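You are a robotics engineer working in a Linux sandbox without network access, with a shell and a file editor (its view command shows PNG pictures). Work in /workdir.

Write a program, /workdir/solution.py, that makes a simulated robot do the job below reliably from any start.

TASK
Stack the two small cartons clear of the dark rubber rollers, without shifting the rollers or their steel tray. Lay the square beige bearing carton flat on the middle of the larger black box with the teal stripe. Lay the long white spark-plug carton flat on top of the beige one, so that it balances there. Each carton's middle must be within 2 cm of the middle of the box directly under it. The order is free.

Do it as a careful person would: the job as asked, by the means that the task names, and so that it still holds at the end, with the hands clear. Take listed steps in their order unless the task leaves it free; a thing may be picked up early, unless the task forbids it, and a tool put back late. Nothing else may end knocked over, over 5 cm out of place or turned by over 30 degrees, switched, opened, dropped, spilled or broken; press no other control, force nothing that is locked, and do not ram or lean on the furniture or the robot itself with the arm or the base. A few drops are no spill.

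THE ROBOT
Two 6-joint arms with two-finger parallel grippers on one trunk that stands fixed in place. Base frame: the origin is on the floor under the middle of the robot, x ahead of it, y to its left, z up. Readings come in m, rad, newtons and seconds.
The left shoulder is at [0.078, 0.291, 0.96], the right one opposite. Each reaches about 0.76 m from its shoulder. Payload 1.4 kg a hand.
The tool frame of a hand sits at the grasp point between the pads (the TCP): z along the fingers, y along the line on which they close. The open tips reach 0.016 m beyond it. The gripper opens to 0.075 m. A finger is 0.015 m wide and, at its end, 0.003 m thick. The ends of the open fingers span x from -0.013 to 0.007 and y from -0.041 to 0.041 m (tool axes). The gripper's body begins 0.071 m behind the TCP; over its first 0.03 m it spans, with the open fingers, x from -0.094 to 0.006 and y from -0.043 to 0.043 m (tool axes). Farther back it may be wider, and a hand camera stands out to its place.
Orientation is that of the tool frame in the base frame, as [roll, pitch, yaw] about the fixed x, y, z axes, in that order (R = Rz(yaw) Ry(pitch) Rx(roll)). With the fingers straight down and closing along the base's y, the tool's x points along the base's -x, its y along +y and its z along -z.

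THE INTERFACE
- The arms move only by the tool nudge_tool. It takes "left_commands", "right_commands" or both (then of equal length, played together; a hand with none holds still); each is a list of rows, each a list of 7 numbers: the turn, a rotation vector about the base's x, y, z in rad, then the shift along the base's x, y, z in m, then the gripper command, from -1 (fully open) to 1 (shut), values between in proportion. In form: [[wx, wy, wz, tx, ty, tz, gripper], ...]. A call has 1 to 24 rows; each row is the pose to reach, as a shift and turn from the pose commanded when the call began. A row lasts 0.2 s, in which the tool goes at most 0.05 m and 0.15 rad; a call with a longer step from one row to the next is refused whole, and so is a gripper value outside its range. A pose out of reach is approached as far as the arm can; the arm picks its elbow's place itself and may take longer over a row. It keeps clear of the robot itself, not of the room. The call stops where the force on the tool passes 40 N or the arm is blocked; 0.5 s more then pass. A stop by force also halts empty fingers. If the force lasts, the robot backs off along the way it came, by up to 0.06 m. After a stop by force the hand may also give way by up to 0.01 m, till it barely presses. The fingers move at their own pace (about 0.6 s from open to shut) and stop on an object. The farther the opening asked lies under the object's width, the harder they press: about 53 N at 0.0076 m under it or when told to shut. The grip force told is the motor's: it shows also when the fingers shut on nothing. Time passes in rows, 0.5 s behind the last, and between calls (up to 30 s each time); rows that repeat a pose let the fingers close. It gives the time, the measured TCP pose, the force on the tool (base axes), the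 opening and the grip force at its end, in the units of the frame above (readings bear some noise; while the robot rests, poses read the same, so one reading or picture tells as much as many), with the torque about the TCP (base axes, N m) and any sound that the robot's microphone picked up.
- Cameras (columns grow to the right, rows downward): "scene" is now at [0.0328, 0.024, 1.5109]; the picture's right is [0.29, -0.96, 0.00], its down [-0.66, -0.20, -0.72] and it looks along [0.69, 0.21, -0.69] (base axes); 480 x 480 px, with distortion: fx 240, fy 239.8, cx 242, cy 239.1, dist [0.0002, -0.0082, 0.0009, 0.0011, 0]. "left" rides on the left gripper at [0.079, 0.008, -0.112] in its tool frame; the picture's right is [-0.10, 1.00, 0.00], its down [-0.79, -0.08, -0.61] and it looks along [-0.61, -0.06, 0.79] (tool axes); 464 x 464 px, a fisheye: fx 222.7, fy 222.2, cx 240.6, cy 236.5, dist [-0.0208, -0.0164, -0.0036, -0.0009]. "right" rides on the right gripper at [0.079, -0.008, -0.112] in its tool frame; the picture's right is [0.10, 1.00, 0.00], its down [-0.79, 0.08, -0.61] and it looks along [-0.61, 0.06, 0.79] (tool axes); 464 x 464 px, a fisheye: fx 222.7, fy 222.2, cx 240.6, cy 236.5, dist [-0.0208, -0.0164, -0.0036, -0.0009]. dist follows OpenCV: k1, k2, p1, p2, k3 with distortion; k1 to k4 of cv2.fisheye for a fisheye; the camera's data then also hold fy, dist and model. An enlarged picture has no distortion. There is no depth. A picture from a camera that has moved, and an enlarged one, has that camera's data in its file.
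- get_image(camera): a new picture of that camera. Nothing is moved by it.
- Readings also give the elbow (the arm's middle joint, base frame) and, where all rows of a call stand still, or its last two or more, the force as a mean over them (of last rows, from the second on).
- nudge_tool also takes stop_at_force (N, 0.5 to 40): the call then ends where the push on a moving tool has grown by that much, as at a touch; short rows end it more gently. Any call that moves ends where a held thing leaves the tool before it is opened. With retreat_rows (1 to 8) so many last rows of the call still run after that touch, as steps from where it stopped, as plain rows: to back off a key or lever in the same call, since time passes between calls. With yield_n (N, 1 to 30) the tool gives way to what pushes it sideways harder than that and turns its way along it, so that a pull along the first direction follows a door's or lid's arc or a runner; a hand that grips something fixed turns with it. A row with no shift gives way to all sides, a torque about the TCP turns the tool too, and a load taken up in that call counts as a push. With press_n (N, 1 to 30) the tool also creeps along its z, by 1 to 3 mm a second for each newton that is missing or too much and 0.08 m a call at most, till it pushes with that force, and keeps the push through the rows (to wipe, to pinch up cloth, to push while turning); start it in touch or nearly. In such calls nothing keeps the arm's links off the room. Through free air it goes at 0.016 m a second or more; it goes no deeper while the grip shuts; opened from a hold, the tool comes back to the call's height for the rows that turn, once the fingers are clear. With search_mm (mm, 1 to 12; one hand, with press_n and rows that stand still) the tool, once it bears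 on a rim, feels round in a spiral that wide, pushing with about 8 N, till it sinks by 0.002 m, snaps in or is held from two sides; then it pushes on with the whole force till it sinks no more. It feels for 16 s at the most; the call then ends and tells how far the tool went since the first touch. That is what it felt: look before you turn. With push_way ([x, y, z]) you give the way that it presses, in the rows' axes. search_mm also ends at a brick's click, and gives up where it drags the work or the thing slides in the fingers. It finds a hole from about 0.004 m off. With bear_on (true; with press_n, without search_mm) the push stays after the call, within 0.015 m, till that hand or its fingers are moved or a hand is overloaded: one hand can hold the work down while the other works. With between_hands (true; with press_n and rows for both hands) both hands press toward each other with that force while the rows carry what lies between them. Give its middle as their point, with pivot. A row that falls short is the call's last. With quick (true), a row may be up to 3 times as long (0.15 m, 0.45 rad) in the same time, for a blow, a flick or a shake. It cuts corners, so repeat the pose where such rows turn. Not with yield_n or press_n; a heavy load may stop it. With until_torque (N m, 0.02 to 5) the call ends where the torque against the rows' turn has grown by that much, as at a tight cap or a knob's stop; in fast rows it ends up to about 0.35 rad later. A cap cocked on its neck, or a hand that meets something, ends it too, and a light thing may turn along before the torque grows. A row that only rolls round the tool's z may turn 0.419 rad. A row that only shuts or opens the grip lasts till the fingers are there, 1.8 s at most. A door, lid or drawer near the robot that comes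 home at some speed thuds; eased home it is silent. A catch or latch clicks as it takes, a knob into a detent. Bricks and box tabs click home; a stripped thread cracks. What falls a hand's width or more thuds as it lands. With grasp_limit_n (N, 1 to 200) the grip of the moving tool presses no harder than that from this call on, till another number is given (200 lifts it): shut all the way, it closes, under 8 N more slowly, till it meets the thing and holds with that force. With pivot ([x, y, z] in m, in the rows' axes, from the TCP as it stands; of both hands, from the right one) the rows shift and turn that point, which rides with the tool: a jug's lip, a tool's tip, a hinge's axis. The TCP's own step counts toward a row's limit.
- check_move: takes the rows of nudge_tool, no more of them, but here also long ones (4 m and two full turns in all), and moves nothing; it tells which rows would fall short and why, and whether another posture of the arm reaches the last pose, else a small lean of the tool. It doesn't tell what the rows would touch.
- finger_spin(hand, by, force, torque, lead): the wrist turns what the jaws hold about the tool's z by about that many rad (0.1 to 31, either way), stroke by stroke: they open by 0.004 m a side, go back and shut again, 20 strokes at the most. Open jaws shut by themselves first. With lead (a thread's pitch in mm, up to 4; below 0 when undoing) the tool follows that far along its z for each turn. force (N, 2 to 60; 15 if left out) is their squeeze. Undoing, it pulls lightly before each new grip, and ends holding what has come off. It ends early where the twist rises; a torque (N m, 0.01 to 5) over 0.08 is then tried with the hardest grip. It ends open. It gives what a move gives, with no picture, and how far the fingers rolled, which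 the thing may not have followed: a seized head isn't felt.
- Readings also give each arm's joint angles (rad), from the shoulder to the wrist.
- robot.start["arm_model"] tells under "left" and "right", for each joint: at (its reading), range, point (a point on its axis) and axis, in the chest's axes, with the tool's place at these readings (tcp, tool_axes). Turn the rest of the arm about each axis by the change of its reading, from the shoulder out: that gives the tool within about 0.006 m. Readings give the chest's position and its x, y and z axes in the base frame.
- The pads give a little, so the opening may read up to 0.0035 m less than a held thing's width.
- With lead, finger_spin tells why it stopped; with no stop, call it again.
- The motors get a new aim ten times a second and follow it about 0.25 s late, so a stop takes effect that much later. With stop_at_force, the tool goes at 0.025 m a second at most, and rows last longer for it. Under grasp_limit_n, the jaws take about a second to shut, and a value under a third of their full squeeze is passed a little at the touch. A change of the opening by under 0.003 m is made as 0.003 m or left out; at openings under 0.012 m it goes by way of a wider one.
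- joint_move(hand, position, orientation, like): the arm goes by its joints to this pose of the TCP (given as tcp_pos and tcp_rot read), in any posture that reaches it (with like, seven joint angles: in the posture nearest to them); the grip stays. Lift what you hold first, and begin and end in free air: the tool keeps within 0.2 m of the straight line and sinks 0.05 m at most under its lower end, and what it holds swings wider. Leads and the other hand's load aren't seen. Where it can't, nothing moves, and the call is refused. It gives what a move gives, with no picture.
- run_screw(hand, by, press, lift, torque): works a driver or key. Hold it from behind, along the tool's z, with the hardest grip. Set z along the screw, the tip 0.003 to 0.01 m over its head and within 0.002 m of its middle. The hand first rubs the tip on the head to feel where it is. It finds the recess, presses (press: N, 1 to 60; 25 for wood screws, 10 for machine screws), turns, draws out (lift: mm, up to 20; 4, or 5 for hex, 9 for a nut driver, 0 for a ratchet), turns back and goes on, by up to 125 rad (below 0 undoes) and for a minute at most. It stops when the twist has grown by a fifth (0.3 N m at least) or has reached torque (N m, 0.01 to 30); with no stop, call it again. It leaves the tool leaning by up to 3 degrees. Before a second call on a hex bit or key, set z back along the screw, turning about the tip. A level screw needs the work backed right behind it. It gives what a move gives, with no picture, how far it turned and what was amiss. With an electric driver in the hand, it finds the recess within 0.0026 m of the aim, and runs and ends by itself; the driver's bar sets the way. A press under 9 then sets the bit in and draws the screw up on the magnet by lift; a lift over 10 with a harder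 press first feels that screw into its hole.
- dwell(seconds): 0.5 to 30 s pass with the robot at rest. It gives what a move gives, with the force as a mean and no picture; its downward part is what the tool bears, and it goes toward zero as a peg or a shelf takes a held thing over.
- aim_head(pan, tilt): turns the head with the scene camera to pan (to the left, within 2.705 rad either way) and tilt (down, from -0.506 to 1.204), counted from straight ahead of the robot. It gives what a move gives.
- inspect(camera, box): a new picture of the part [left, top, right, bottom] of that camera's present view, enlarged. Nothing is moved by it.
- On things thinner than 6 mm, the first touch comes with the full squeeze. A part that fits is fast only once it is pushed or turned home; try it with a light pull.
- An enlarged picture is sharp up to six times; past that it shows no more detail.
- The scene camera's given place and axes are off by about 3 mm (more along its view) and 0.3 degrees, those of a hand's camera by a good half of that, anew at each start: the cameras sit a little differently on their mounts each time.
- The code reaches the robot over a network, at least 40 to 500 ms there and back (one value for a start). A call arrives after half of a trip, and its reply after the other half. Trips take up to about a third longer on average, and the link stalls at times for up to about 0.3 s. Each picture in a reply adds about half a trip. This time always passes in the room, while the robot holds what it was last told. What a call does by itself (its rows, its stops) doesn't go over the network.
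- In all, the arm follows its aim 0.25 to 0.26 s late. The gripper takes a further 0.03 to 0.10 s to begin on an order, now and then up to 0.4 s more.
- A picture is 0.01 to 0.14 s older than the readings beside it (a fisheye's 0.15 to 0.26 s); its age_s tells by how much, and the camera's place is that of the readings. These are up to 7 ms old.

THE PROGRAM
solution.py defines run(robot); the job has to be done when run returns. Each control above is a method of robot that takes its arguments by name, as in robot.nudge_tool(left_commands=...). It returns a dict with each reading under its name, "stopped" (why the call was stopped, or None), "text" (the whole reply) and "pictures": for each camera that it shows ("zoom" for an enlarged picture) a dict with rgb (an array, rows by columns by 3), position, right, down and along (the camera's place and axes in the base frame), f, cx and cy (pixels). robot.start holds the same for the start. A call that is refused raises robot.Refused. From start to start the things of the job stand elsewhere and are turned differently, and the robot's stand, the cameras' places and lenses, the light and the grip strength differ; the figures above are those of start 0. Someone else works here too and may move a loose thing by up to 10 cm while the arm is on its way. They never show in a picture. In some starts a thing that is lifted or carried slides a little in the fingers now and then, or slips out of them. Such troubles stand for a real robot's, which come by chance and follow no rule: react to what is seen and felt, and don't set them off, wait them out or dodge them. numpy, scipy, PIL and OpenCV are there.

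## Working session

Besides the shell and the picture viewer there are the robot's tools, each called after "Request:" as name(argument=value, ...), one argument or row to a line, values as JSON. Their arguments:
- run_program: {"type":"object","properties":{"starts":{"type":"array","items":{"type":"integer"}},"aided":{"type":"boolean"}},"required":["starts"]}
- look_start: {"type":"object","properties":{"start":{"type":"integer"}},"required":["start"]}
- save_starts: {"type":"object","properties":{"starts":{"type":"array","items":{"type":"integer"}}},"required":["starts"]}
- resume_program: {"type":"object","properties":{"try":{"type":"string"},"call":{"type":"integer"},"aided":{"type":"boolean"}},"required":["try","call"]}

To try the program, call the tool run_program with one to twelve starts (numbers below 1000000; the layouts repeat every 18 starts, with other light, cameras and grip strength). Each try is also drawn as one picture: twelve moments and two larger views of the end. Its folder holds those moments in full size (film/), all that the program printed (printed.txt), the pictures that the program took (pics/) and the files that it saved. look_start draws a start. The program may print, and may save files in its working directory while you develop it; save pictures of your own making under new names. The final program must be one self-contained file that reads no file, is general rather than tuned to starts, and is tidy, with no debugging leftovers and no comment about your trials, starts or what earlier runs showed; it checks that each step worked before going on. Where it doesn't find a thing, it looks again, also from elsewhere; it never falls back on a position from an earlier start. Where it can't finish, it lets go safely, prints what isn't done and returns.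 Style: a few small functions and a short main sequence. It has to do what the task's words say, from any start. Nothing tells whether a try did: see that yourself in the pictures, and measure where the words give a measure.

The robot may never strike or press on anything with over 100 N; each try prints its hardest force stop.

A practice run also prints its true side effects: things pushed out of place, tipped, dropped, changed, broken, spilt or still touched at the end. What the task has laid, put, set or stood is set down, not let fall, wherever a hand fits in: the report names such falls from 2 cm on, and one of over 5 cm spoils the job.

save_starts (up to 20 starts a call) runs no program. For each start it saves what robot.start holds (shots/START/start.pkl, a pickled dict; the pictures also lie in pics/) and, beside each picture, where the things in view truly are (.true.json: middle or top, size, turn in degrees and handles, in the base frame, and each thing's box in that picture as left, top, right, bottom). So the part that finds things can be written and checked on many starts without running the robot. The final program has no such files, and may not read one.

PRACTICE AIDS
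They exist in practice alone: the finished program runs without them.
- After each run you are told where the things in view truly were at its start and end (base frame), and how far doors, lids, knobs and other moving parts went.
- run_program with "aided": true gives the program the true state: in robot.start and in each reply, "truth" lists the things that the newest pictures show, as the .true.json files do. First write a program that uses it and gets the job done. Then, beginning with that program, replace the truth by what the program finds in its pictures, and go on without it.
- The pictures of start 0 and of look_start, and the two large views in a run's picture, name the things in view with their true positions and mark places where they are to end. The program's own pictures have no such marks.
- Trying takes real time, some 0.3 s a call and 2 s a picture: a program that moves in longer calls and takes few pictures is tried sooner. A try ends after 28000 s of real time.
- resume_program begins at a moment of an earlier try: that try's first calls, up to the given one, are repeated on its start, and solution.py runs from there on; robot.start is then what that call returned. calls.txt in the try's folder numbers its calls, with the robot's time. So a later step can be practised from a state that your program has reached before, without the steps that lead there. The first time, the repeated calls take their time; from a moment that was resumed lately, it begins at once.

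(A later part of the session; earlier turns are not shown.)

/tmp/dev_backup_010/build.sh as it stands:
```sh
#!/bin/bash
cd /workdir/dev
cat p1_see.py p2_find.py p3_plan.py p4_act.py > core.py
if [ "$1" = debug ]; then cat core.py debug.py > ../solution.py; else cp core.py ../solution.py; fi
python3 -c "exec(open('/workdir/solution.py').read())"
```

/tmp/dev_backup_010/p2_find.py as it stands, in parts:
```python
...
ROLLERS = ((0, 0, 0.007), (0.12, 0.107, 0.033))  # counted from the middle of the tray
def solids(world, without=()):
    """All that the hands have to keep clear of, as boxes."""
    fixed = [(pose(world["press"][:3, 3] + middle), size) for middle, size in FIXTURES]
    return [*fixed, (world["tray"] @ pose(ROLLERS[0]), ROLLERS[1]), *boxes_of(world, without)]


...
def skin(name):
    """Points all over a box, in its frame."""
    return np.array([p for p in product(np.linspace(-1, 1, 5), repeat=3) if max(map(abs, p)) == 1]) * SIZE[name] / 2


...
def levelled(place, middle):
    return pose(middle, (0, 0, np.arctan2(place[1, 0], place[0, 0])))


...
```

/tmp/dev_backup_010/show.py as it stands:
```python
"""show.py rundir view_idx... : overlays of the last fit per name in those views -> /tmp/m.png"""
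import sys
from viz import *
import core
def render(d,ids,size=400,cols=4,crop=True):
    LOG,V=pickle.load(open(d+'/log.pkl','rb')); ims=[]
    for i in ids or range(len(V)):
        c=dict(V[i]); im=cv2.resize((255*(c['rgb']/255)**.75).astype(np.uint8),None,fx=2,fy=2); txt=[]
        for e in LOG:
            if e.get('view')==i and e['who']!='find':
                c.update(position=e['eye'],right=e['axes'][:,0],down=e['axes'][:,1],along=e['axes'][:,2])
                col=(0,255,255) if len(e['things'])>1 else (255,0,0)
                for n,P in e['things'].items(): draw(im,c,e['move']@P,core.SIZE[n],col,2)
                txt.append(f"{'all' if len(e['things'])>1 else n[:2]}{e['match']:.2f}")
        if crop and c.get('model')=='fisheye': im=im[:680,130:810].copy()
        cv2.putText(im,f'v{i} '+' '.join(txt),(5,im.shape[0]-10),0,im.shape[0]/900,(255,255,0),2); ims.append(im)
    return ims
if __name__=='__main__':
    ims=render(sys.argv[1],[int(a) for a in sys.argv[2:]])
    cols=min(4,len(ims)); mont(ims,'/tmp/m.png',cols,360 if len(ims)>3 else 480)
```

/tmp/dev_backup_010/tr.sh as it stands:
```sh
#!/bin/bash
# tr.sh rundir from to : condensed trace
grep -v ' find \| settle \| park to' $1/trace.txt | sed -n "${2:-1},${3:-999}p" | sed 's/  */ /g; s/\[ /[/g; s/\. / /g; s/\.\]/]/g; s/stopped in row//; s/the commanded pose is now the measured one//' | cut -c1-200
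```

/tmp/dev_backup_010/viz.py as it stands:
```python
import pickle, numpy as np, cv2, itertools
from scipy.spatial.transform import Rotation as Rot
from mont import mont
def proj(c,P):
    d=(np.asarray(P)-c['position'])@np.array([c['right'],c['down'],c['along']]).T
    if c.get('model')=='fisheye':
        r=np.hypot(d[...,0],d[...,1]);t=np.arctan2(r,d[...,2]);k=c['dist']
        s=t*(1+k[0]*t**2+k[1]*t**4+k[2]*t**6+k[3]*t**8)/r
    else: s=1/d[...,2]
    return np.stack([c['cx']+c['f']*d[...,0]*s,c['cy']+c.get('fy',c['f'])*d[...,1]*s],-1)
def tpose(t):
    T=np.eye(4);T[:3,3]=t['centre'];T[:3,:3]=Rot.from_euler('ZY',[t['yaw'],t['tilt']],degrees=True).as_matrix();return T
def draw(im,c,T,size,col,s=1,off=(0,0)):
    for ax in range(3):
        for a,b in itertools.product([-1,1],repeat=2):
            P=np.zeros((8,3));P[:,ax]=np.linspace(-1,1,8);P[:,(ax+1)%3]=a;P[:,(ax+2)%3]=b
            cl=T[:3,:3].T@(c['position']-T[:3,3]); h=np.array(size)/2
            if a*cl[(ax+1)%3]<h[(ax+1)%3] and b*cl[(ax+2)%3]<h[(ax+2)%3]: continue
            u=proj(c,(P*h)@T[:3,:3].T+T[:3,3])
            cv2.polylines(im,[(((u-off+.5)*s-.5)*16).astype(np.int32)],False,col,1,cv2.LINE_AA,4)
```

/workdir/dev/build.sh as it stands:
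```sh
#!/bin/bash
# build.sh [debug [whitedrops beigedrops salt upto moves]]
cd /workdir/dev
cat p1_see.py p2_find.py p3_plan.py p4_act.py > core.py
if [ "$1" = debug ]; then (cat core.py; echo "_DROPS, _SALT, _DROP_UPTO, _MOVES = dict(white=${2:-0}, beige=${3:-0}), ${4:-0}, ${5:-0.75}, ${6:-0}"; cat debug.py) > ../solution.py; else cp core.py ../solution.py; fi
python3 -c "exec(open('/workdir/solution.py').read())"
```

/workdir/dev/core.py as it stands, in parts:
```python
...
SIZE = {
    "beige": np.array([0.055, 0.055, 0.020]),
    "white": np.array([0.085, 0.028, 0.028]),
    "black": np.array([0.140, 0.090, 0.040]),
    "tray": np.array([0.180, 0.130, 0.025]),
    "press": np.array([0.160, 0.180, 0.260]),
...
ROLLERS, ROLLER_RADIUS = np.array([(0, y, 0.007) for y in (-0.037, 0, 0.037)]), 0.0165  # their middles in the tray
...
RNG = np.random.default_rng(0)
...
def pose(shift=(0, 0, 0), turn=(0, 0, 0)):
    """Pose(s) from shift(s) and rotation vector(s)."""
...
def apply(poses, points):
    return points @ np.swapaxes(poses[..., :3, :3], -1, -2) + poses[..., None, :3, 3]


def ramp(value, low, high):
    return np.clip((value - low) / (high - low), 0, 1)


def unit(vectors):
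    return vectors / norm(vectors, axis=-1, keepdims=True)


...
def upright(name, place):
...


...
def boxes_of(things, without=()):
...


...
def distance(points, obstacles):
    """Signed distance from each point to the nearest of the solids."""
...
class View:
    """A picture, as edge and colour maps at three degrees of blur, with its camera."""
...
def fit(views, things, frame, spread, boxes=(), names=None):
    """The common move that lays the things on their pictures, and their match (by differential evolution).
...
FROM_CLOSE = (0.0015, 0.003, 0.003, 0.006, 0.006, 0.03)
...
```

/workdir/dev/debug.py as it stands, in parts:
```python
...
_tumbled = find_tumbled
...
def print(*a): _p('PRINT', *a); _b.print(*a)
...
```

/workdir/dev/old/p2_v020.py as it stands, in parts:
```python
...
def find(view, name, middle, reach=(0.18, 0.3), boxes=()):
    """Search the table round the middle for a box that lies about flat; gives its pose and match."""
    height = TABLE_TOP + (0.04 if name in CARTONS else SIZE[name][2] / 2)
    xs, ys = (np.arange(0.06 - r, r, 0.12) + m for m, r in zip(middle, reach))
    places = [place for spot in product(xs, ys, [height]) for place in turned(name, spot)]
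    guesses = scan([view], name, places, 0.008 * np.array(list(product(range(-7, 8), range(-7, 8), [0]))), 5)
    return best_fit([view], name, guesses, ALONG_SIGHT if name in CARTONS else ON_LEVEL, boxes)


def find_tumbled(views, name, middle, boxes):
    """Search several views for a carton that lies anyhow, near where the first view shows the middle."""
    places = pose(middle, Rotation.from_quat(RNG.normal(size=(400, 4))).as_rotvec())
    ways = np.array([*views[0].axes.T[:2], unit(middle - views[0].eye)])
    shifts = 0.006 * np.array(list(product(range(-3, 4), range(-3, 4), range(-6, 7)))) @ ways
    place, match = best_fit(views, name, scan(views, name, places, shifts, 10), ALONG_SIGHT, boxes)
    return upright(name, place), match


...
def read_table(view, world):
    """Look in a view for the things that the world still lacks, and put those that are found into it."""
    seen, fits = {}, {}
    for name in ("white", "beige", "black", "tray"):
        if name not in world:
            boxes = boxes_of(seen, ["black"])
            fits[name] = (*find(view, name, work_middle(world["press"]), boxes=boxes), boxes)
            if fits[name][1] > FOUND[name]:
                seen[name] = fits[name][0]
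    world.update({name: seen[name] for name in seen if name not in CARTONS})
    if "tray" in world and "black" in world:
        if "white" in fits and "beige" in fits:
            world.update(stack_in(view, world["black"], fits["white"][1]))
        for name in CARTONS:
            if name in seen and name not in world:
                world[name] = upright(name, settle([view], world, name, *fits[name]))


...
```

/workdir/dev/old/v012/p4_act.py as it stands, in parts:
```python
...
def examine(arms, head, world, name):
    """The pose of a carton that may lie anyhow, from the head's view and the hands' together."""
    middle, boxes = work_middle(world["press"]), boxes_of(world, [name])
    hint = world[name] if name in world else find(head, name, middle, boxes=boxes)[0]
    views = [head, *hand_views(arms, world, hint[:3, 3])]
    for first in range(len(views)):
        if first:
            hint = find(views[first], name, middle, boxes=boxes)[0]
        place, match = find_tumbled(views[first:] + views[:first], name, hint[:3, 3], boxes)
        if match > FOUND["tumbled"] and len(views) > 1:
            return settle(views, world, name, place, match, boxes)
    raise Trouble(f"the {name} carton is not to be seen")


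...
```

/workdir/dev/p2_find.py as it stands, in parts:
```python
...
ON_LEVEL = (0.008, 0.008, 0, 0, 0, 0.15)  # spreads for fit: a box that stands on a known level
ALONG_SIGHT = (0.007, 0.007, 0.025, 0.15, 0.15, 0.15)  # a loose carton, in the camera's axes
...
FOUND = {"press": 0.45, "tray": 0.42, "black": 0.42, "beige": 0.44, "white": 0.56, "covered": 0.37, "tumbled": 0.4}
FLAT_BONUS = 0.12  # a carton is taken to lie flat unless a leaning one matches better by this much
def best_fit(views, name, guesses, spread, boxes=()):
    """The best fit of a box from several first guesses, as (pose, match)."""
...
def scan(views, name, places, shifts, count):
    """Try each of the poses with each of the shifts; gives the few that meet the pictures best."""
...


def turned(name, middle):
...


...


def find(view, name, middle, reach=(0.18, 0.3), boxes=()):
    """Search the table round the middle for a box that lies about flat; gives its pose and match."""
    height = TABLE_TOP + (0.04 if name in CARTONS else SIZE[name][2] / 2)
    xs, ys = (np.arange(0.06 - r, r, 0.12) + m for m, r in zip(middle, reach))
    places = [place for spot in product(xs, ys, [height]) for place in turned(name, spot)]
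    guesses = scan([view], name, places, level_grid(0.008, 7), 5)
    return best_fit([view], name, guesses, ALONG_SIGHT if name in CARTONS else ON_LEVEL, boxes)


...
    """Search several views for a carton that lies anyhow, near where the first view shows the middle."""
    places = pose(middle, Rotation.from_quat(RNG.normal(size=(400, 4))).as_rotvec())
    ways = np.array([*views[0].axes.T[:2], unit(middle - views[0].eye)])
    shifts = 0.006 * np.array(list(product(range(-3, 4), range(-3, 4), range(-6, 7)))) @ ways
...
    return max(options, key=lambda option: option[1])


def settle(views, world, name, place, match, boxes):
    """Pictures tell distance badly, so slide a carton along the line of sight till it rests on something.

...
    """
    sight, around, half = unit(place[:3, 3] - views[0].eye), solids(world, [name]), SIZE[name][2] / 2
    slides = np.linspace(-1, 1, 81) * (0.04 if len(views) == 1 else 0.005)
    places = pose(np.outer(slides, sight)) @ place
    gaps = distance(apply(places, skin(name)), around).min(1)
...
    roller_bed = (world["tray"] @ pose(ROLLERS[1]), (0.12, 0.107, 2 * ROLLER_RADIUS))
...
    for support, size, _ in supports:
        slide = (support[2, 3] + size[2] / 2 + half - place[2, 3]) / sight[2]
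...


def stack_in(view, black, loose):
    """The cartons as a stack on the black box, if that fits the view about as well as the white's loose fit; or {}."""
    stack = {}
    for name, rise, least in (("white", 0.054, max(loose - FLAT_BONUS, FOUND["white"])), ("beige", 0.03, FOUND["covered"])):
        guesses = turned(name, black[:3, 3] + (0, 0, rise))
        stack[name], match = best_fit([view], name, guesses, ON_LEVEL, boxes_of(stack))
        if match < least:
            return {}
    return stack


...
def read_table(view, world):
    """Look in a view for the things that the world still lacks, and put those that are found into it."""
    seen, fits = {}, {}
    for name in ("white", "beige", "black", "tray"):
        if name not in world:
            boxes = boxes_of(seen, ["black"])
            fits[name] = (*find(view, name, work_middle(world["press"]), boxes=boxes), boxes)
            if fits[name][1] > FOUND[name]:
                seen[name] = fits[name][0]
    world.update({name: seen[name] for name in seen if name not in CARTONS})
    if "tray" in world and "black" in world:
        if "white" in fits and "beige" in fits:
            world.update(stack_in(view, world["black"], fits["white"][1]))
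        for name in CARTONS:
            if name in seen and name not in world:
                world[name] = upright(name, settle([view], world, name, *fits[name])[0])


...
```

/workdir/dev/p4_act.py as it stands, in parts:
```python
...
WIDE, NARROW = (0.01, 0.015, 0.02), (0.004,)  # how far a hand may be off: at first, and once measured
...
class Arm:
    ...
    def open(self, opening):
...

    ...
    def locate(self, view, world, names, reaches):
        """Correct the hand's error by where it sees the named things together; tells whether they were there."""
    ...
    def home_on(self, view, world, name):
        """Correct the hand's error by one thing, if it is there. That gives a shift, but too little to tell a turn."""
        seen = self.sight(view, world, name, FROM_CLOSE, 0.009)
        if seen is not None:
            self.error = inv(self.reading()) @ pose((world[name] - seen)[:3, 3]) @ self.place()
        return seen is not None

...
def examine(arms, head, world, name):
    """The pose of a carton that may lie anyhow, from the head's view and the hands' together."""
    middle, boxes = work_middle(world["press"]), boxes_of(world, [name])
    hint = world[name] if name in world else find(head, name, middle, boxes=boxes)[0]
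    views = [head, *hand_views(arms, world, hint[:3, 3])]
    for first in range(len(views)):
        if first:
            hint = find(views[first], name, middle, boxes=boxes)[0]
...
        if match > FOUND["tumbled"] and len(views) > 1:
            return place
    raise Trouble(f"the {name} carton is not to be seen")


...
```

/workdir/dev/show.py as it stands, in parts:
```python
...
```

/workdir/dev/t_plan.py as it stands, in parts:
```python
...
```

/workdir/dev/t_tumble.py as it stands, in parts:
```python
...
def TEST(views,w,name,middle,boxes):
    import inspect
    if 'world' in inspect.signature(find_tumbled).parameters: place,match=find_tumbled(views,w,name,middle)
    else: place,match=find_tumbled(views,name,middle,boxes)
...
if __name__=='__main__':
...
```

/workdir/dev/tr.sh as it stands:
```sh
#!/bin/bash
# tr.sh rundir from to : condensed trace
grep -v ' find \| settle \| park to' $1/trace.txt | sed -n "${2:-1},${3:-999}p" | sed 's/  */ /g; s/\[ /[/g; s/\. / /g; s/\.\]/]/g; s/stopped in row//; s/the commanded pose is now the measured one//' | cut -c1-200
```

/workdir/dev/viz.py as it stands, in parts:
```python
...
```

```bash
cd /workdir/dev && cp p2_find.py old/p2_v020.py && python3 - <<'EOF'
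s=open('p2_find.py').read()
a=s.index('def find_tumbled('); b=s.index('def stack_in(')
s=s[:a]+'''def find_tumbled(views, world, name, middle):
    """Search several views for a carton that lies anyhow, near where the first view shows the middle."""
    places = pose(middle, Rotation.from_quat(RNG.normal(size=(400, 4))).as_rotvec())
    ways = np.array([*views[0].axes.T[:2], unit(middle - views[0].eye)])
    shifts = 0.006 * np.array(list(product(range(-3, 4), range(-3, 4), range(-6, 7)))) @ ways
    options = []
    for guess in scan(views, name, places, shifts, 10):
        place, match = best_fit(views, name, [guess], ALONG_SIGHT, boxes_of(world, [name]))
        sunk = -distance(apply(place, skin(name)), solids(world, [name, "tray"])).min()
        options.append((upright(name, place), match - 0.3 * ramp(sunk, 0.005, 0.035)))
    return max(options, key=lambda option: option[1])


def settle(views, world, name, place, match, boxes):
    """Pictures tell distance badly, so slide a carton along the line of sight till it rests on something.

    It is taken to lie flat where that fits the pictures about as well. Gives its pose and match.
    """
    sight, around, half = unit(place[:3, 3] - views[0].eye), solids(world, [name]), SIZE[name][2] / 2
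    slides = np.linspace(-1, 1, 81) * (0.04 if len(views) == 1 else 0.005)
    places = pose(np.outer(slides, sight)) @ place
    gaps = distance(apply(places, skin(name)), around).min(1)
    leaning = places[np.argmin(abs(gaps) + 0.05 * abs(slides))], match
    roller_bed = (world["tray"] @ pose(ROLLERS[1]), (0.12, 0.107, 2 * ROLLER_RADIUS))
    supports, flats = [(*box, 0) for box in (roller_bed, *boxes_of(world, [name]))], []
    for support, size, _ in supports:
        slide = (support[2, 3] + size[2] / 2 + half - place[2, 3]) / sight[2]
        middle = place[:3, 3] + slide * sight
        if abs(slide) < 0.07 and abs(distance(middle, supports) - half) < 0.002:
            guesses = [levelled(place, middle), *scan(views, name, turned(name, middle), level_grid(0.003, 4), 1)]
            flats.append(best_fit(views, name, guesses, ON_LEVEL, boxes))
    return max([leaning, *flats], key=lambda option: option[1] - (option is leaning) * FLAT_BONUS / len(views))


'''+s[b:]
s=s.replace('''def find(view, name, middle, reach''','''def level_grid(pitch, count):
    return pitch * np.array(list(product(range(-count, count + 1), range(-count, count + 1), [0])))


def find(view, name, middle, reach''')
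s=s.replace("scan([view], name, places, 0.008 * np.array(list(product(range(-7, 8), range(-7, 8), [0]))), 5)","scan([view], name, places, level_grid(0.008, 7), 5)")
s=s.replace("settle([view], world, name, *fits[name]))","settle([view], world, name, *fits[name])[0])")
open('p2_find.py','w').write(s)
s=open('p4_act.py').read()
s=s.replace('''        place, match = find_tumbled(views[first:] + views[:first], name, hint[:3, 3], boxes)
        if match > FOUND["tumbled"] and len(views) > 1:
            return settle(views, world, name, place, match, boxes)
''','''        leaning = find_tumbled(views[first:] + views[:first], world, name, hint[:3, 3])
        place, match = settle(views, world, name, *leaning, boxes)
        if match > FOUND["tumbled"] and len(views) > 1:
            return place
''')
open('p4_act.py','w').write(s)
s=open('debug.py').read()
s=s.replace('''def find_tumbled(views, name, middle, boxes):
    place, match = _tumbled(views, name, middle, boxes)''','''def find_tumbled(views, world, name, middle):
    place, match = _tumbled(views, world, name, middle); boxes = boxes_of(world, [name])''')
open('debug.py','w').write(s)
s=open('t_tumble.py').read()
s=s.replace("return settle(views,w,name,place,match,boxes)","return settle(views,w,name,place,match,boxes)[0]")
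open('t_tumble.py','w').write(s)
EOF
./build.sh debug; export OMP_NUM_THREADS=1 OPENBLAS_NUM_THREADS=1; time python3 t_tumble.py
```

```text
79 cases 0 bad; median 1.8
real	5m3.817s
user	9m49.633s
sys	0m4.768s
```

```bash
cd /workdir/dev && cat t_zoom.py | head -40; cat > t_conf2.py <<'EOF'
import pickle,glob,sys
from core import *
np.set_printoptions(precision=1,suppress=True,linewidth=200)
for d,ids in (('020_start0',(14,22,30)),('018_start600006',(3,)),('020_start13',(33,)),('018_start1',(3,29)),('018_start15',(10,))):
    LOG,V=pickle.load(open(f'/workdir/runs/{d}/log.pkl','rb'))
    for e in LOG:
        if e['kind']=='fit' and e['who']=='sight' and e['view'] in ids:
            name=list(e['things'])[0]; c=e['things'][name][:3,3]
            v=View(V[e['view']]); v.eye,v.axes=e['eye'],e['axes']; out=[]
            for r in (.004,.01):
                mv,mt=fit([v],e['every'],np.eye(4),r*np.array([1,1,1,6,6,6]),e['boxes'])
                th={n:mv@p for n,p in e['every'].items()}; fr=e['frame'].copy(); fr[:3,3]=th[name][:3,3]
                m2,t2=fit([v],th,fr,FROM_CLOSE,e['boxes'],[name])
                out.append(f"| all {mt:.2f} shift {norm(th[name][:3,3]-c)*1000:.0f} turn {np.degrees(Rotation.from_matrix(mv[:3,:3]).as_rotvec())} then {t2:.2f} {norm((m2@th[name])[:3,3]-th[name][:3,3])*1000:.0f}")
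            print(d,e['view'],name,f"{e['match']:.2f}",*out)
EOF
python3 t_conf2.py
```

```text
import pickle,cv2,numpy as np,sys,time
sys.path.insert(0,'/workdir/dev')
from core import *
import core
np.set_printoptions(precision=0,suppress=True,linewidth=200)
Z=pickle.load(open('/tmp/zooms.pkl','rb'))
_b=core.best_fit; R={}
def bf(view,name,*a,**k):
    r=_b(view,name,*a,**k); R[(sys._getframe(1).f_code.co_name[:2],name[:2])]=r[1]; return r
core.best_fit=bf
for run,i,c,t in Z:
    if len(sys.argv)>1 and not any(a in run for a in sys.argv[1:]): continue
    R.clear(); t0=time.time(); v=View(c); press,m=find(v,'press',(.83,.08),(.12,.12)); w={"press": press, "table": pose(press[:3, 3] + TABLE)}
    read_table(v,w); T={x['name'][:5]:x for x in t}; s=''
    for n,k in (('beige','beari'),('white','spark'),('black','brake')):
        if n in w and k in T: s+=f" {n[:2]} {(w[n][:3,3]-T[k]['centre'])*1000} {lean(w[n])/DEG:.0f}/{T[k]['tilt']}"
        else: s+=f" {n[:2]} {'found' if n in w else 'MISSING'}"
    print(run[4:],i,s,' '.join(f'{a}{b}{m:.2f}'.replace('0.','.') for (a,b),m in R.items() if b!='pr'),f'{time.time()-t0:.0f}s')
020_start0 14 beige 0.60 | all 0.49 shift 11 turn [-3.5  2.7  2.3] then 0.66 2 | all 0.49 shift 11 turn [-3.6  2.9  2.3] then 0.65 2
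020_start0 22 beige 0.58 | all 0.49 shift 11 turn [-3.7  3.   2. ] then 0.65 2 | all 0.49 shift 11 turn [-3.7  3.   2. ] then 0.65 2
020_start0 30 beige 0.59 | all 0.47 shift 11 turn [-3.2  3.   2. ] then 0.66 2 | all 0.47 shift 11 turn [-3.3  3.2  2. ] then 0.66 2
018_start600006 3 beige 0.58 | all 0.42 shift 0 turn [-0.5 -0.3 -0.6] then 0.57 15 | all 0.42 shift 0 turn [-0.5 -0.3 -0.6] then 0.57 15
020_start13 33 beige 0.08 | all 0.34 shift 3 turn [-0.8 -1.4  0.2] then 0.09 0 | all 0.34 shift 6 turn [-1.4 -2.6 -0.2] then 0.08 1
018_start1 3 beige 0.13 | all 0.42 shift 1 turn [0.2 0.4 0.1] then 0.14 7 | all 0.42 shift 1 turn [0.1 0.4 0.1] then 0.14 6
018_start1 29 beige 0.13 | all 0.28 shift 3 turn [-0.6  0.3  0.7] then 0.13 6 | all 0.27 shift 11 turn [-0.4  2.1  0.9] then 0.13 6
018_start15 10 black 0.29 | all 0.38 shift 7 turn [ 1.5 -1.  -1.1] then 0.30 8 | all 0.38 shift 10 turn [ 1.3 -0.4  0. ] then 0.29 6
```

```bash
cd /workdir/dev && python3 - <<'EOF'
s=open('p4_act.py').read()
s=s.replace('''        seen = self.sight(view, world, name, FROM_CLOSE, 0.009)
        if seen is not None:''','''        seen = self.sight(view, world, name, FROM_CLOSE, 0.005)
        if seen is None:  # the whole table tells whether it is the hand that is off
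            self.locate(view, world, list(world), NARROW)
            seen = self.sight(view, world, name, FROM_CLOSE, 0.009)
        if seen is not None:''')
open('p4_act.py','w').write(s)
EOF
./build.sh debug; ls -la /tmp/zooms.pkl; export OMP_NUM_THREADS=1 OPENBLAS_NUM_THREADS=1; timeout 560 python3 t_zoom.py > /tmp/z.txt; wc -l /tmp/z.txt; cut -c1-105 /tmp/z.txt | awk 'NR%2' | head -50
```

```text
-rw-r--r-- 1 agent agent 20768952 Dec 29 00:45 /tmp/zooms.pkl
30 /tmp/z.txt
start0 1  be [ 6.  0. -2.] 19/20 wh [ 4. -0.  0.] 0/0 bl [ 2. -0.  0.] 0/0 fiwh.86 fibe.71 fibl.69 fitr.5
start0 20  be [ 3. -0.  0.] 0/0 wh [ 2. -1.  0.] 0/0 bl [ 2. -0.  0.] 0/0 fiwh.70 fibe.52 fibl.57 fitr.57
start0 32  be [1. 0. 0.] 0/0 wh [ 5. -0.  0.] 0/0 bl [ 2. -0.  0.] 0/0 fiwh.73 fibe.58 fibl.61 fitr.57 st
start1 10  be [ 4. -1.  0.] 0/0 wh [ 4. -1.  0.] 0/0 bl [ 4. -1.  0.] 0/0 fiwh.86 fibe.58 fibl.60 fitr.56
start2 1  be [ 8. -4. -2.] 21/20 wh [ 5. -3.  0.] 0/0 bl [ 6. -2.  0.] 0/0 fiwh.81 fibe.70 fibl.68 fitr.5
start2 21  be [ 6. -2.  0.] 0/0 wh [ 6. -2.  0.] 0/0 bl [ 6. -2.  0.] 0/0 fiwh.63 fibe.41 fibl.56 fitr.58
start2 40  be [ 6. -2.  0.] 0/0 wh [ 5. -2.  0.] 0/0 bl [ 6. -2.  0.] 0/0 fiwh.78 fibe.42 fibl.58 fitr.58
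start22 11  be [4. 3. 0.] 0/0 wh [3. 1. 0.] 0/0 bl [4. 3. 0.] 0/0 fiwh.87 fibe.58 fibl.62 fitr.56 stwh.23
start3 1  be [10. -3. -2.] 21/20 wh [ 6. -3.  0.] 0/0 bl [ 6. -1.  0.] 0/0 fiwh.82 fibe.74 fibl.69 fitr.5
start3 21  be [ 6. -1.  0.] 0/0 wh [ 5. -3.  0.] 0/0 bl [ 5. -1.  0.] 0/0 fiwh.69 fibe.60 fibl.61 fitr.59
start47 1  be [ 3.  1. -2.] 19/20 wh [1. 2. 0.] 0/0 bl [0. 2. 0.] 0/0 fiwh.81 fibe.69 fibl.68 fitr.54 stw
start47 18  be [-0.  2.  0.] 0/0 wh [1. 2. 0.] 0/0 bl [-0.  3.  0.] 0/0 fiwh.73 fibe.55 fibl.60 fitr.56 s
start47 26  be [-1.  2.  0.] 0/0 wh MISSING bl [-1.  2.  0.] 0/0 fiwh.45 fibe.58 fibl.60 fitr.56 stwh.24 
start60 7  be [-22.  -3.   6.] 44/27 wh [-4. -2.  0.] 0/0 bl [-5. -4.  0.] 0/0 fiwh.84 fibe.73 fibl.59 fi
start60 21  be [-19.  -2.   5.] 43/30 wh [-5. -3.  0.] 0/0 bl [-5. -4.  0.] 0/0 fiwh.85 fibe.68 fibl.60 f
```

```bash
cd /workdir/dev; cat t_drop.py; sed -n 1,60p drops.py; ./tr.sh ../runs/020_start9 | grep 'WORLD\|STEP\|PRINT\|sight\|INJ' | cut -c1-165 | sed -n 7,34p
```

```text
import pickle,sys,time
from core import *
from drops import kind
from t_plan import solve
from collections import Counter,defaultdict
D=[o for o in pickle.load(open('drops.pkl','rb')) if o['name']==sys.argv[1]][::int(sys.argv[2])]
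res=defaultdict(Counter); T=[]
for o in D:
    w=dict(o['world'])
    for c in CARTONS: w[c]=upright(c,w[c])
    t=time.time(); r=solve(w); T.append(time.time()-t)
    res[kind(o)]['STUCK' if r and r[-1] in('STUCK','LOOP') else len(r)]+=1
    if len(sys.argv)>3 and sys.argv[3] in kind(o): print(o['s'],kind(o),*r)
for k,v in res.items(): print(k,dict(v))
print('time',np.mean(T),max(T))
"""own rough physics: where does a carton come to rest when it falls somewhere along the carry?"""
import mujoco,numpy as np,pickle,json,glob
from core import *
rng=np.random.default_rng(1)
LAY={}
for s in range(18):
    T=json.load(open(glob.glob(f'/workdir/shots/{s}/pics/*scene.true.json')[0])); T=T if isinstance(T,list) else T.get('things',T)
    g={t['name'][:5]:t for t in T}; tr=np.array(g['steel']['centre']); tr[2]=.8125
    press=pose(np.r_[tr[:2]+(.24,.13),.93])
    LAY[s]=dict(press=press,table=pose(press[:3,3]+TABLE),tray=pose(tr),black=pose(g['brake']['centre'],(0,0,g['brake']['yaw']*DEG)),
      white=pose(np.r_[tr[:2]+(-.033,0),.85]),beige=pose(np.r_[tr[:2]+(.073,.018),.842],(0,20*DEG,0)))
def attr(P):
    q=Rotation.from_matrix(P[:3,:3]).as_quat(); return f'pos="{P[0,3]} {P[1,3]} {P[2,3]}" quat="{q[3]} {q[0]} {q[1]} {q[2]}"'
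def box(n,P,m,free=True): return f'<body name="{n}" {attr(P)}>{"<freejoint/>" if free else ""}<geom type="box" size="{" ".join(map(str,SIZE[n]/2))}" mass="{m}"/></body>'
def model(w,mu):
    t=w['tray']
    walls=''.join(f'<geom type="box" pos="{a} {b} {c}" size="{d} {e} {f}" mass=".06"/>' for a,b,c,d,e,f in [(0,0,-.011,.09,.065,.0015),(0,.064,0,.09,.001,.0125),(0,-.064,0,.09,.001,.0125),(.089,0,0,.001,.065,.0125),(-.089,0,0,.001,.065,.0125)])
    rol=''.join(f'<body name="r{i}" pos="{t[0,3]} {t[1,3]+y} .8195"><freejoint/><geom type="cylinder" size=".0165 .06" euler="0 90 0" mass=".06" condim="6" friction="1 .005 .0008"/></body>' for i,y in enumerate((-.037,0,.037)))
    return mujoco.MjModel.from_xml_string(f'<mujoco><option timestep=".001" cone="elliptic"/><default><geom friction="{mu}" solref=".006 1"/></default><worldbody><geom type="plane" size="2 2 1"/>{box("table",w["table"],1,False)}{box("press",w["press"],1,False)}<body name="tray" {attr(t)}><freejoint/>{walls}</body>{rol}{box("black",w["black"],.4)}{box("beige",w["beige"],.08)}{box("white",w["white"],.06)}</worldbody></mujoco>')
def sample(s,name):
    w=dict(LAY[s]); k=rng.uniform(); b=w['black'][:3,3]; yaw=(rng.uniform(-20,0) if s not in(2,9,11,15,3,6,16) else rng.uniform(15,42))*DEG
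    if name=='white': w['beige']=pose(b+(0,0,.03),(0,0,yaw)); end=pose(b+(0,0,.054),(0,0,yaw))
    else: end=pose(b+(0,0,.03),(0,0,yaw))
    path=between(w[name],end,.002); P=path[int(k*(len(path)-1))]
    others=solids(w,[name]); h=.016
    near=path[max(0,int(k*len(path))-12):int(k*len(path))+12]
    while distance(apply(pose((0,0,h))@near,skin(name)),others).min()<.015: h+=.005
    w[name]=pose((-.35*h+rng.normal()*.003,0,h+rng.normal()*.002))@P@pose(turn=rng.normal(size=3)*.03)
    m=model(w,rng.uniform(.5,.9)); d=mujoco.MjData(m); a=m.jnt_dofadr[m.body(name).jntadr[0]]
    d.qvel[a:a+2]=unit((end-LAY[s][name])[:2,3])*rng.choice([0,.05,.06]); d.qvel[a+3:a+6]=rng.normal(size=3)*.7
    mujoco.mj_step(m,d,1500)
    out=dict(w)
    for n in('beige','white','black','tray'):
        Q=np.eye(4); Q[:3,:3]=d.body(n).xmat.reshape(3,3); Q[:3,3]=d.body(n).xpos; out[n]=Q
    return dict(s=s,name=name,k=k,world=out,rollers=[d.body(f'r{i}').xpos[1]-LAY[s]['tray'][1,3] for i in range(3)])
def kind(o):
    P=o['world'][o['name']]; rel=(P-o['world']['tray'])[:3,3]; z=P[2,3]
    if z<.7: return 'floor'
    if o['name']=='white':
        pitch=np.degrees(np.arcsin(abs(P[2,0]))); roll=np.degrees(np.arctan2(*sorted(abs(P[2,1:3]))))
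        st='flat' if max(pitch,roll)<6 else 'rolled' if pitch<10 else 'pitched' if roll<15 else 'both'
    else:
        l=np.degrees(lean(P)); st='flat' if l<6 else 'lean<30' if l<30 else 'lean<60' if l<60 else 'steep'
    where='rollers' if abs(rel[1])<.045 else 'rim' if abs(rel[1])<.068 else 'black' if z>.845 else 'gap'
    return where+' '+st
if __name__=='__main__':
    from collections import Counter
    D=[sample(s,n) for n in('white','beige') for s in range(18) for _ in range(12)]
    pickle.dump(D,open('drops.pkl','wb'))
    for n in('white','beige'): print(n,Counter(kind(o) for o in D if o['name']==n).most_common())
PRINT Looking again: the beige carton is no longer in the hand.
WORLD black [639.1 123.8 820 ] tray [573 -89.2 812.5] beige [648.6 22.3 794.8] [-16 44 52] white [539.4 -89.5 851 ] [180 -1 3]
PRINT Looking again: no hand can get at the beige carton.
WORLD black [639 123.8 820 ] tray [573 -89.3 812.5] beige [639.5 14 810 ] [22 0 0] white [540 -89.1 850 ] [-0 0 0]
STEP ('left', 'beige', array([639 , 123.8, 840 ])) black cost 4.4 open 72 rel [-0 0 -15] left err [-2.9 2.5 -1.9] [-1.5 -0.4 0.6] right err [-0.6 7.6 -8.3] [1.6 -4.3
 v19 sight beige 0.65 d [-3.1 1.7 -2.9] [0.8 0.3 -0 ]
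PRINT Looking again: the left arm has no room for the beige carton.
WORLD black [639 123.8 820 ] tray [573 -89.2 812.5] beige [639.7 14.2 810 ] [-157 0 0] white [539.7 -89.3 850 ] [-0 0 0]
STEP ('left', 'beige', array([639 , 123.8, 840 ])) black cost 4.5 open 72 rel [180 0 -15] left err [-2.8 2.2 -2.1] [-1.5 -0.3 0.5] right err [-0.3 7.7 -8.1] [1.6 -4.
 v26 sight beige 0.65 d [-2.3 2 -2.7] [0.7 0.2 -0.9]
PRINT Looking again: the left arm has no room for the beige carton.
WORLD black [639 123.8 820 ] tray [573 -89.3 812.5] beige [638.8 20.5 800.8] [155 -50 -44] white [540 -89.5 850 ] [-0 0 0]
PRINT Looking again: no hand can get at the beige carton.
WORLD black [639.1 123.8 820 ] tray [573 -89.3 812.5] beige [639.7 13.9 810 ] [-66 0 0] white [539.7 -89.3 850 ] [-0 0 0]
STEP ('left', 'beige', array([639.1, 123.8, 840 ])) black cost 4.5 open 72 rel [90 0 -15] left err [-3.5 1.9 -1.9] [-1.6 -0.2 0.5] right err [-0.9 8.1 -8.6] [1.6 -4.
 v39 sight beige 0.66 d [-2.3 1.6 -2.3] [0.7 0.3 -1.5]
PRINT Looking again: the left arm has no room for the beige carton.
WORLD black [639 123.8 820 ] tray [573 -89.2 812.5] beige [655.9 19.2 790.1] [-138 -48 78] white [539.7 -89.1 850 ] [-0 0 0]
PRINT Looking again: no hand can get at the beige carton.
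WORLD black [639 123.8 820 ] tray [573 -89.2 812.5] beige [639.7 13.8 810 ] [22 0 0] white [539.7 -89.2 850 ] [-0 0 0]
STEP ('left', 'beige', array([639 , 123.8, 840 ])) black cost 4.4 open 72 rel [-10 0 -15] left err [-2.9 2.2 -1.6] [-1.6 -0.4 0.5] right err [-0.3 8.2 -8.4] [1.7 -4.
 v52 sight beige 0.60 d [-0.9 0 -0.7] [0.2 0.4 0.5]
 v53 sight beige 0.62 d [-0.5 0.2 0.4] [0.1 -0.1 -0.1]
 v54 sight beige 0.59 d [0.1 -0.3 0.5] [0.1 -0.1 0.3]
PRINT Looking again: the left hand has met something.
WORLD black [634.8 129.5 820 ] tray [573 -89.5 812.5] beige [662.2 25.2 779.8] [17 49 85] white [539.2 -89.6 851 ] [179 -1 2]
PRINT Looking again: no hand can get at the beige carton.
WORLD black [635.1 129.6 820 ] tray [573 -89.5 812.5] beige [640.4 11.5 810 ] [-160 0 0] white [539.9 -89.2 850 ] [180 0 0]
```

```bash
cd /workdir/dev && ./tr.sh ../runs/020_start9 | grep -B16 -A2 'has met something' | cut -c1-150; rm -f /tmp/m.png; python3 show.py ../runs/020_start9 52 53 54
```

```text
 v52 locate all 0.51 d [-3.5 4.5 -0.2] [-0.4 0.3 -0.1]
 v52 sight beige 0.60 d [-0.9 0 -0.7] [0.2 0.4 0.5]
 575s #282 l approach to [597.2 34.1 916.7] hd 13 tl 45 x1 off [0.8 0.7 3.2] 0.4 lag 8 w 72.0 F [0.8 -0.9 2.2]
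 576s #283 l approach to [606.3 30.1 894.8] hd 13 tl 45 x1 off [-3 1.8 -5.9] 1.0 lag 2 w 72.0 F [-7 3 -0.5]
 577s #284 l approach to [612.5 27.3 879.8] hd 13 tl 45 x1 off [0.6 0.3 0.9] 0.2 lag 3 w 72.0 F [-7.2 3.5 -0.3]
 truth beari [637 13 810] 23/0 brake [636 122 820] -171/0 spark [537 -90 850] 0/0
 v53 sight beige 0.62 d [-0.5 0.2 0.4] [0.1 -0.1 -0.1]
 580s #287 l approach to [620.3 23.8 860.8] hd 13 tl 45 x1 off [-0.5 -0.1 0.2] 0.2 lag 3 w 72.0 F [-6.6 3.9 0.4]
 581s #288 l approach to [624.2 22.1 851.4] hd 13 tl 45 x1 off [-0.2 -0.1 -0.2] 0.3 lag 3 w 72.0 F [-7.4 3.8 0.6]
 truth beari [637 13 810] 23/0 brake [636 122 820] -171/0 spark [537 -90 850] 0/0
 v54 sight beige 0.59 d [0.1 -0.3 0.5] [0.1 -0.1 0.3]
 585s #291 l approach to [630.9 19.1 834.7] hd 13 tl 44 x1 off [0.5 -0.5 0.6] 0.3 lag 4 w 72.0 F [-7.6 3.3 0 ]
 587s #292 l approach to [634.8 17.6 826.7] hd 13 tl 45 x1 off [1.2 -1.6 4.4] 0.7 lag 8 w 72.0 F [-6.6 4.4 0.9]
 588s #293 l approach to [637.5 17.8 825.2] hd 13 tl 45 x1 off [1.4 -2.9 4.8] 0.8 lag 13 w 71.8 F [-3.6 1.3 2.4]
 590s #294 l approach to [639.7 18.2 824.8] hd 12 tl 46 x1 off [2.5 -3.1 5.3] 0.7 lag 18 w 71.8 F [-3.3 0.4 2.9]
 592s #295 l approach to [642.9 18.8 824.7] hd 12 tl 46 x1 off [3.1 -4.7 5.7] 1.4 lag 24 w 71.8 F [3.6 -4.6 3.3]
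PRINT Looking again: the left hand has met something.
 truth beari [637 11 810] 21/0 brake [632 128 820] -176/0 spark [537 -90 850] 0/0
 stack False beige 0.00 white 0.50 loose 0.82
```

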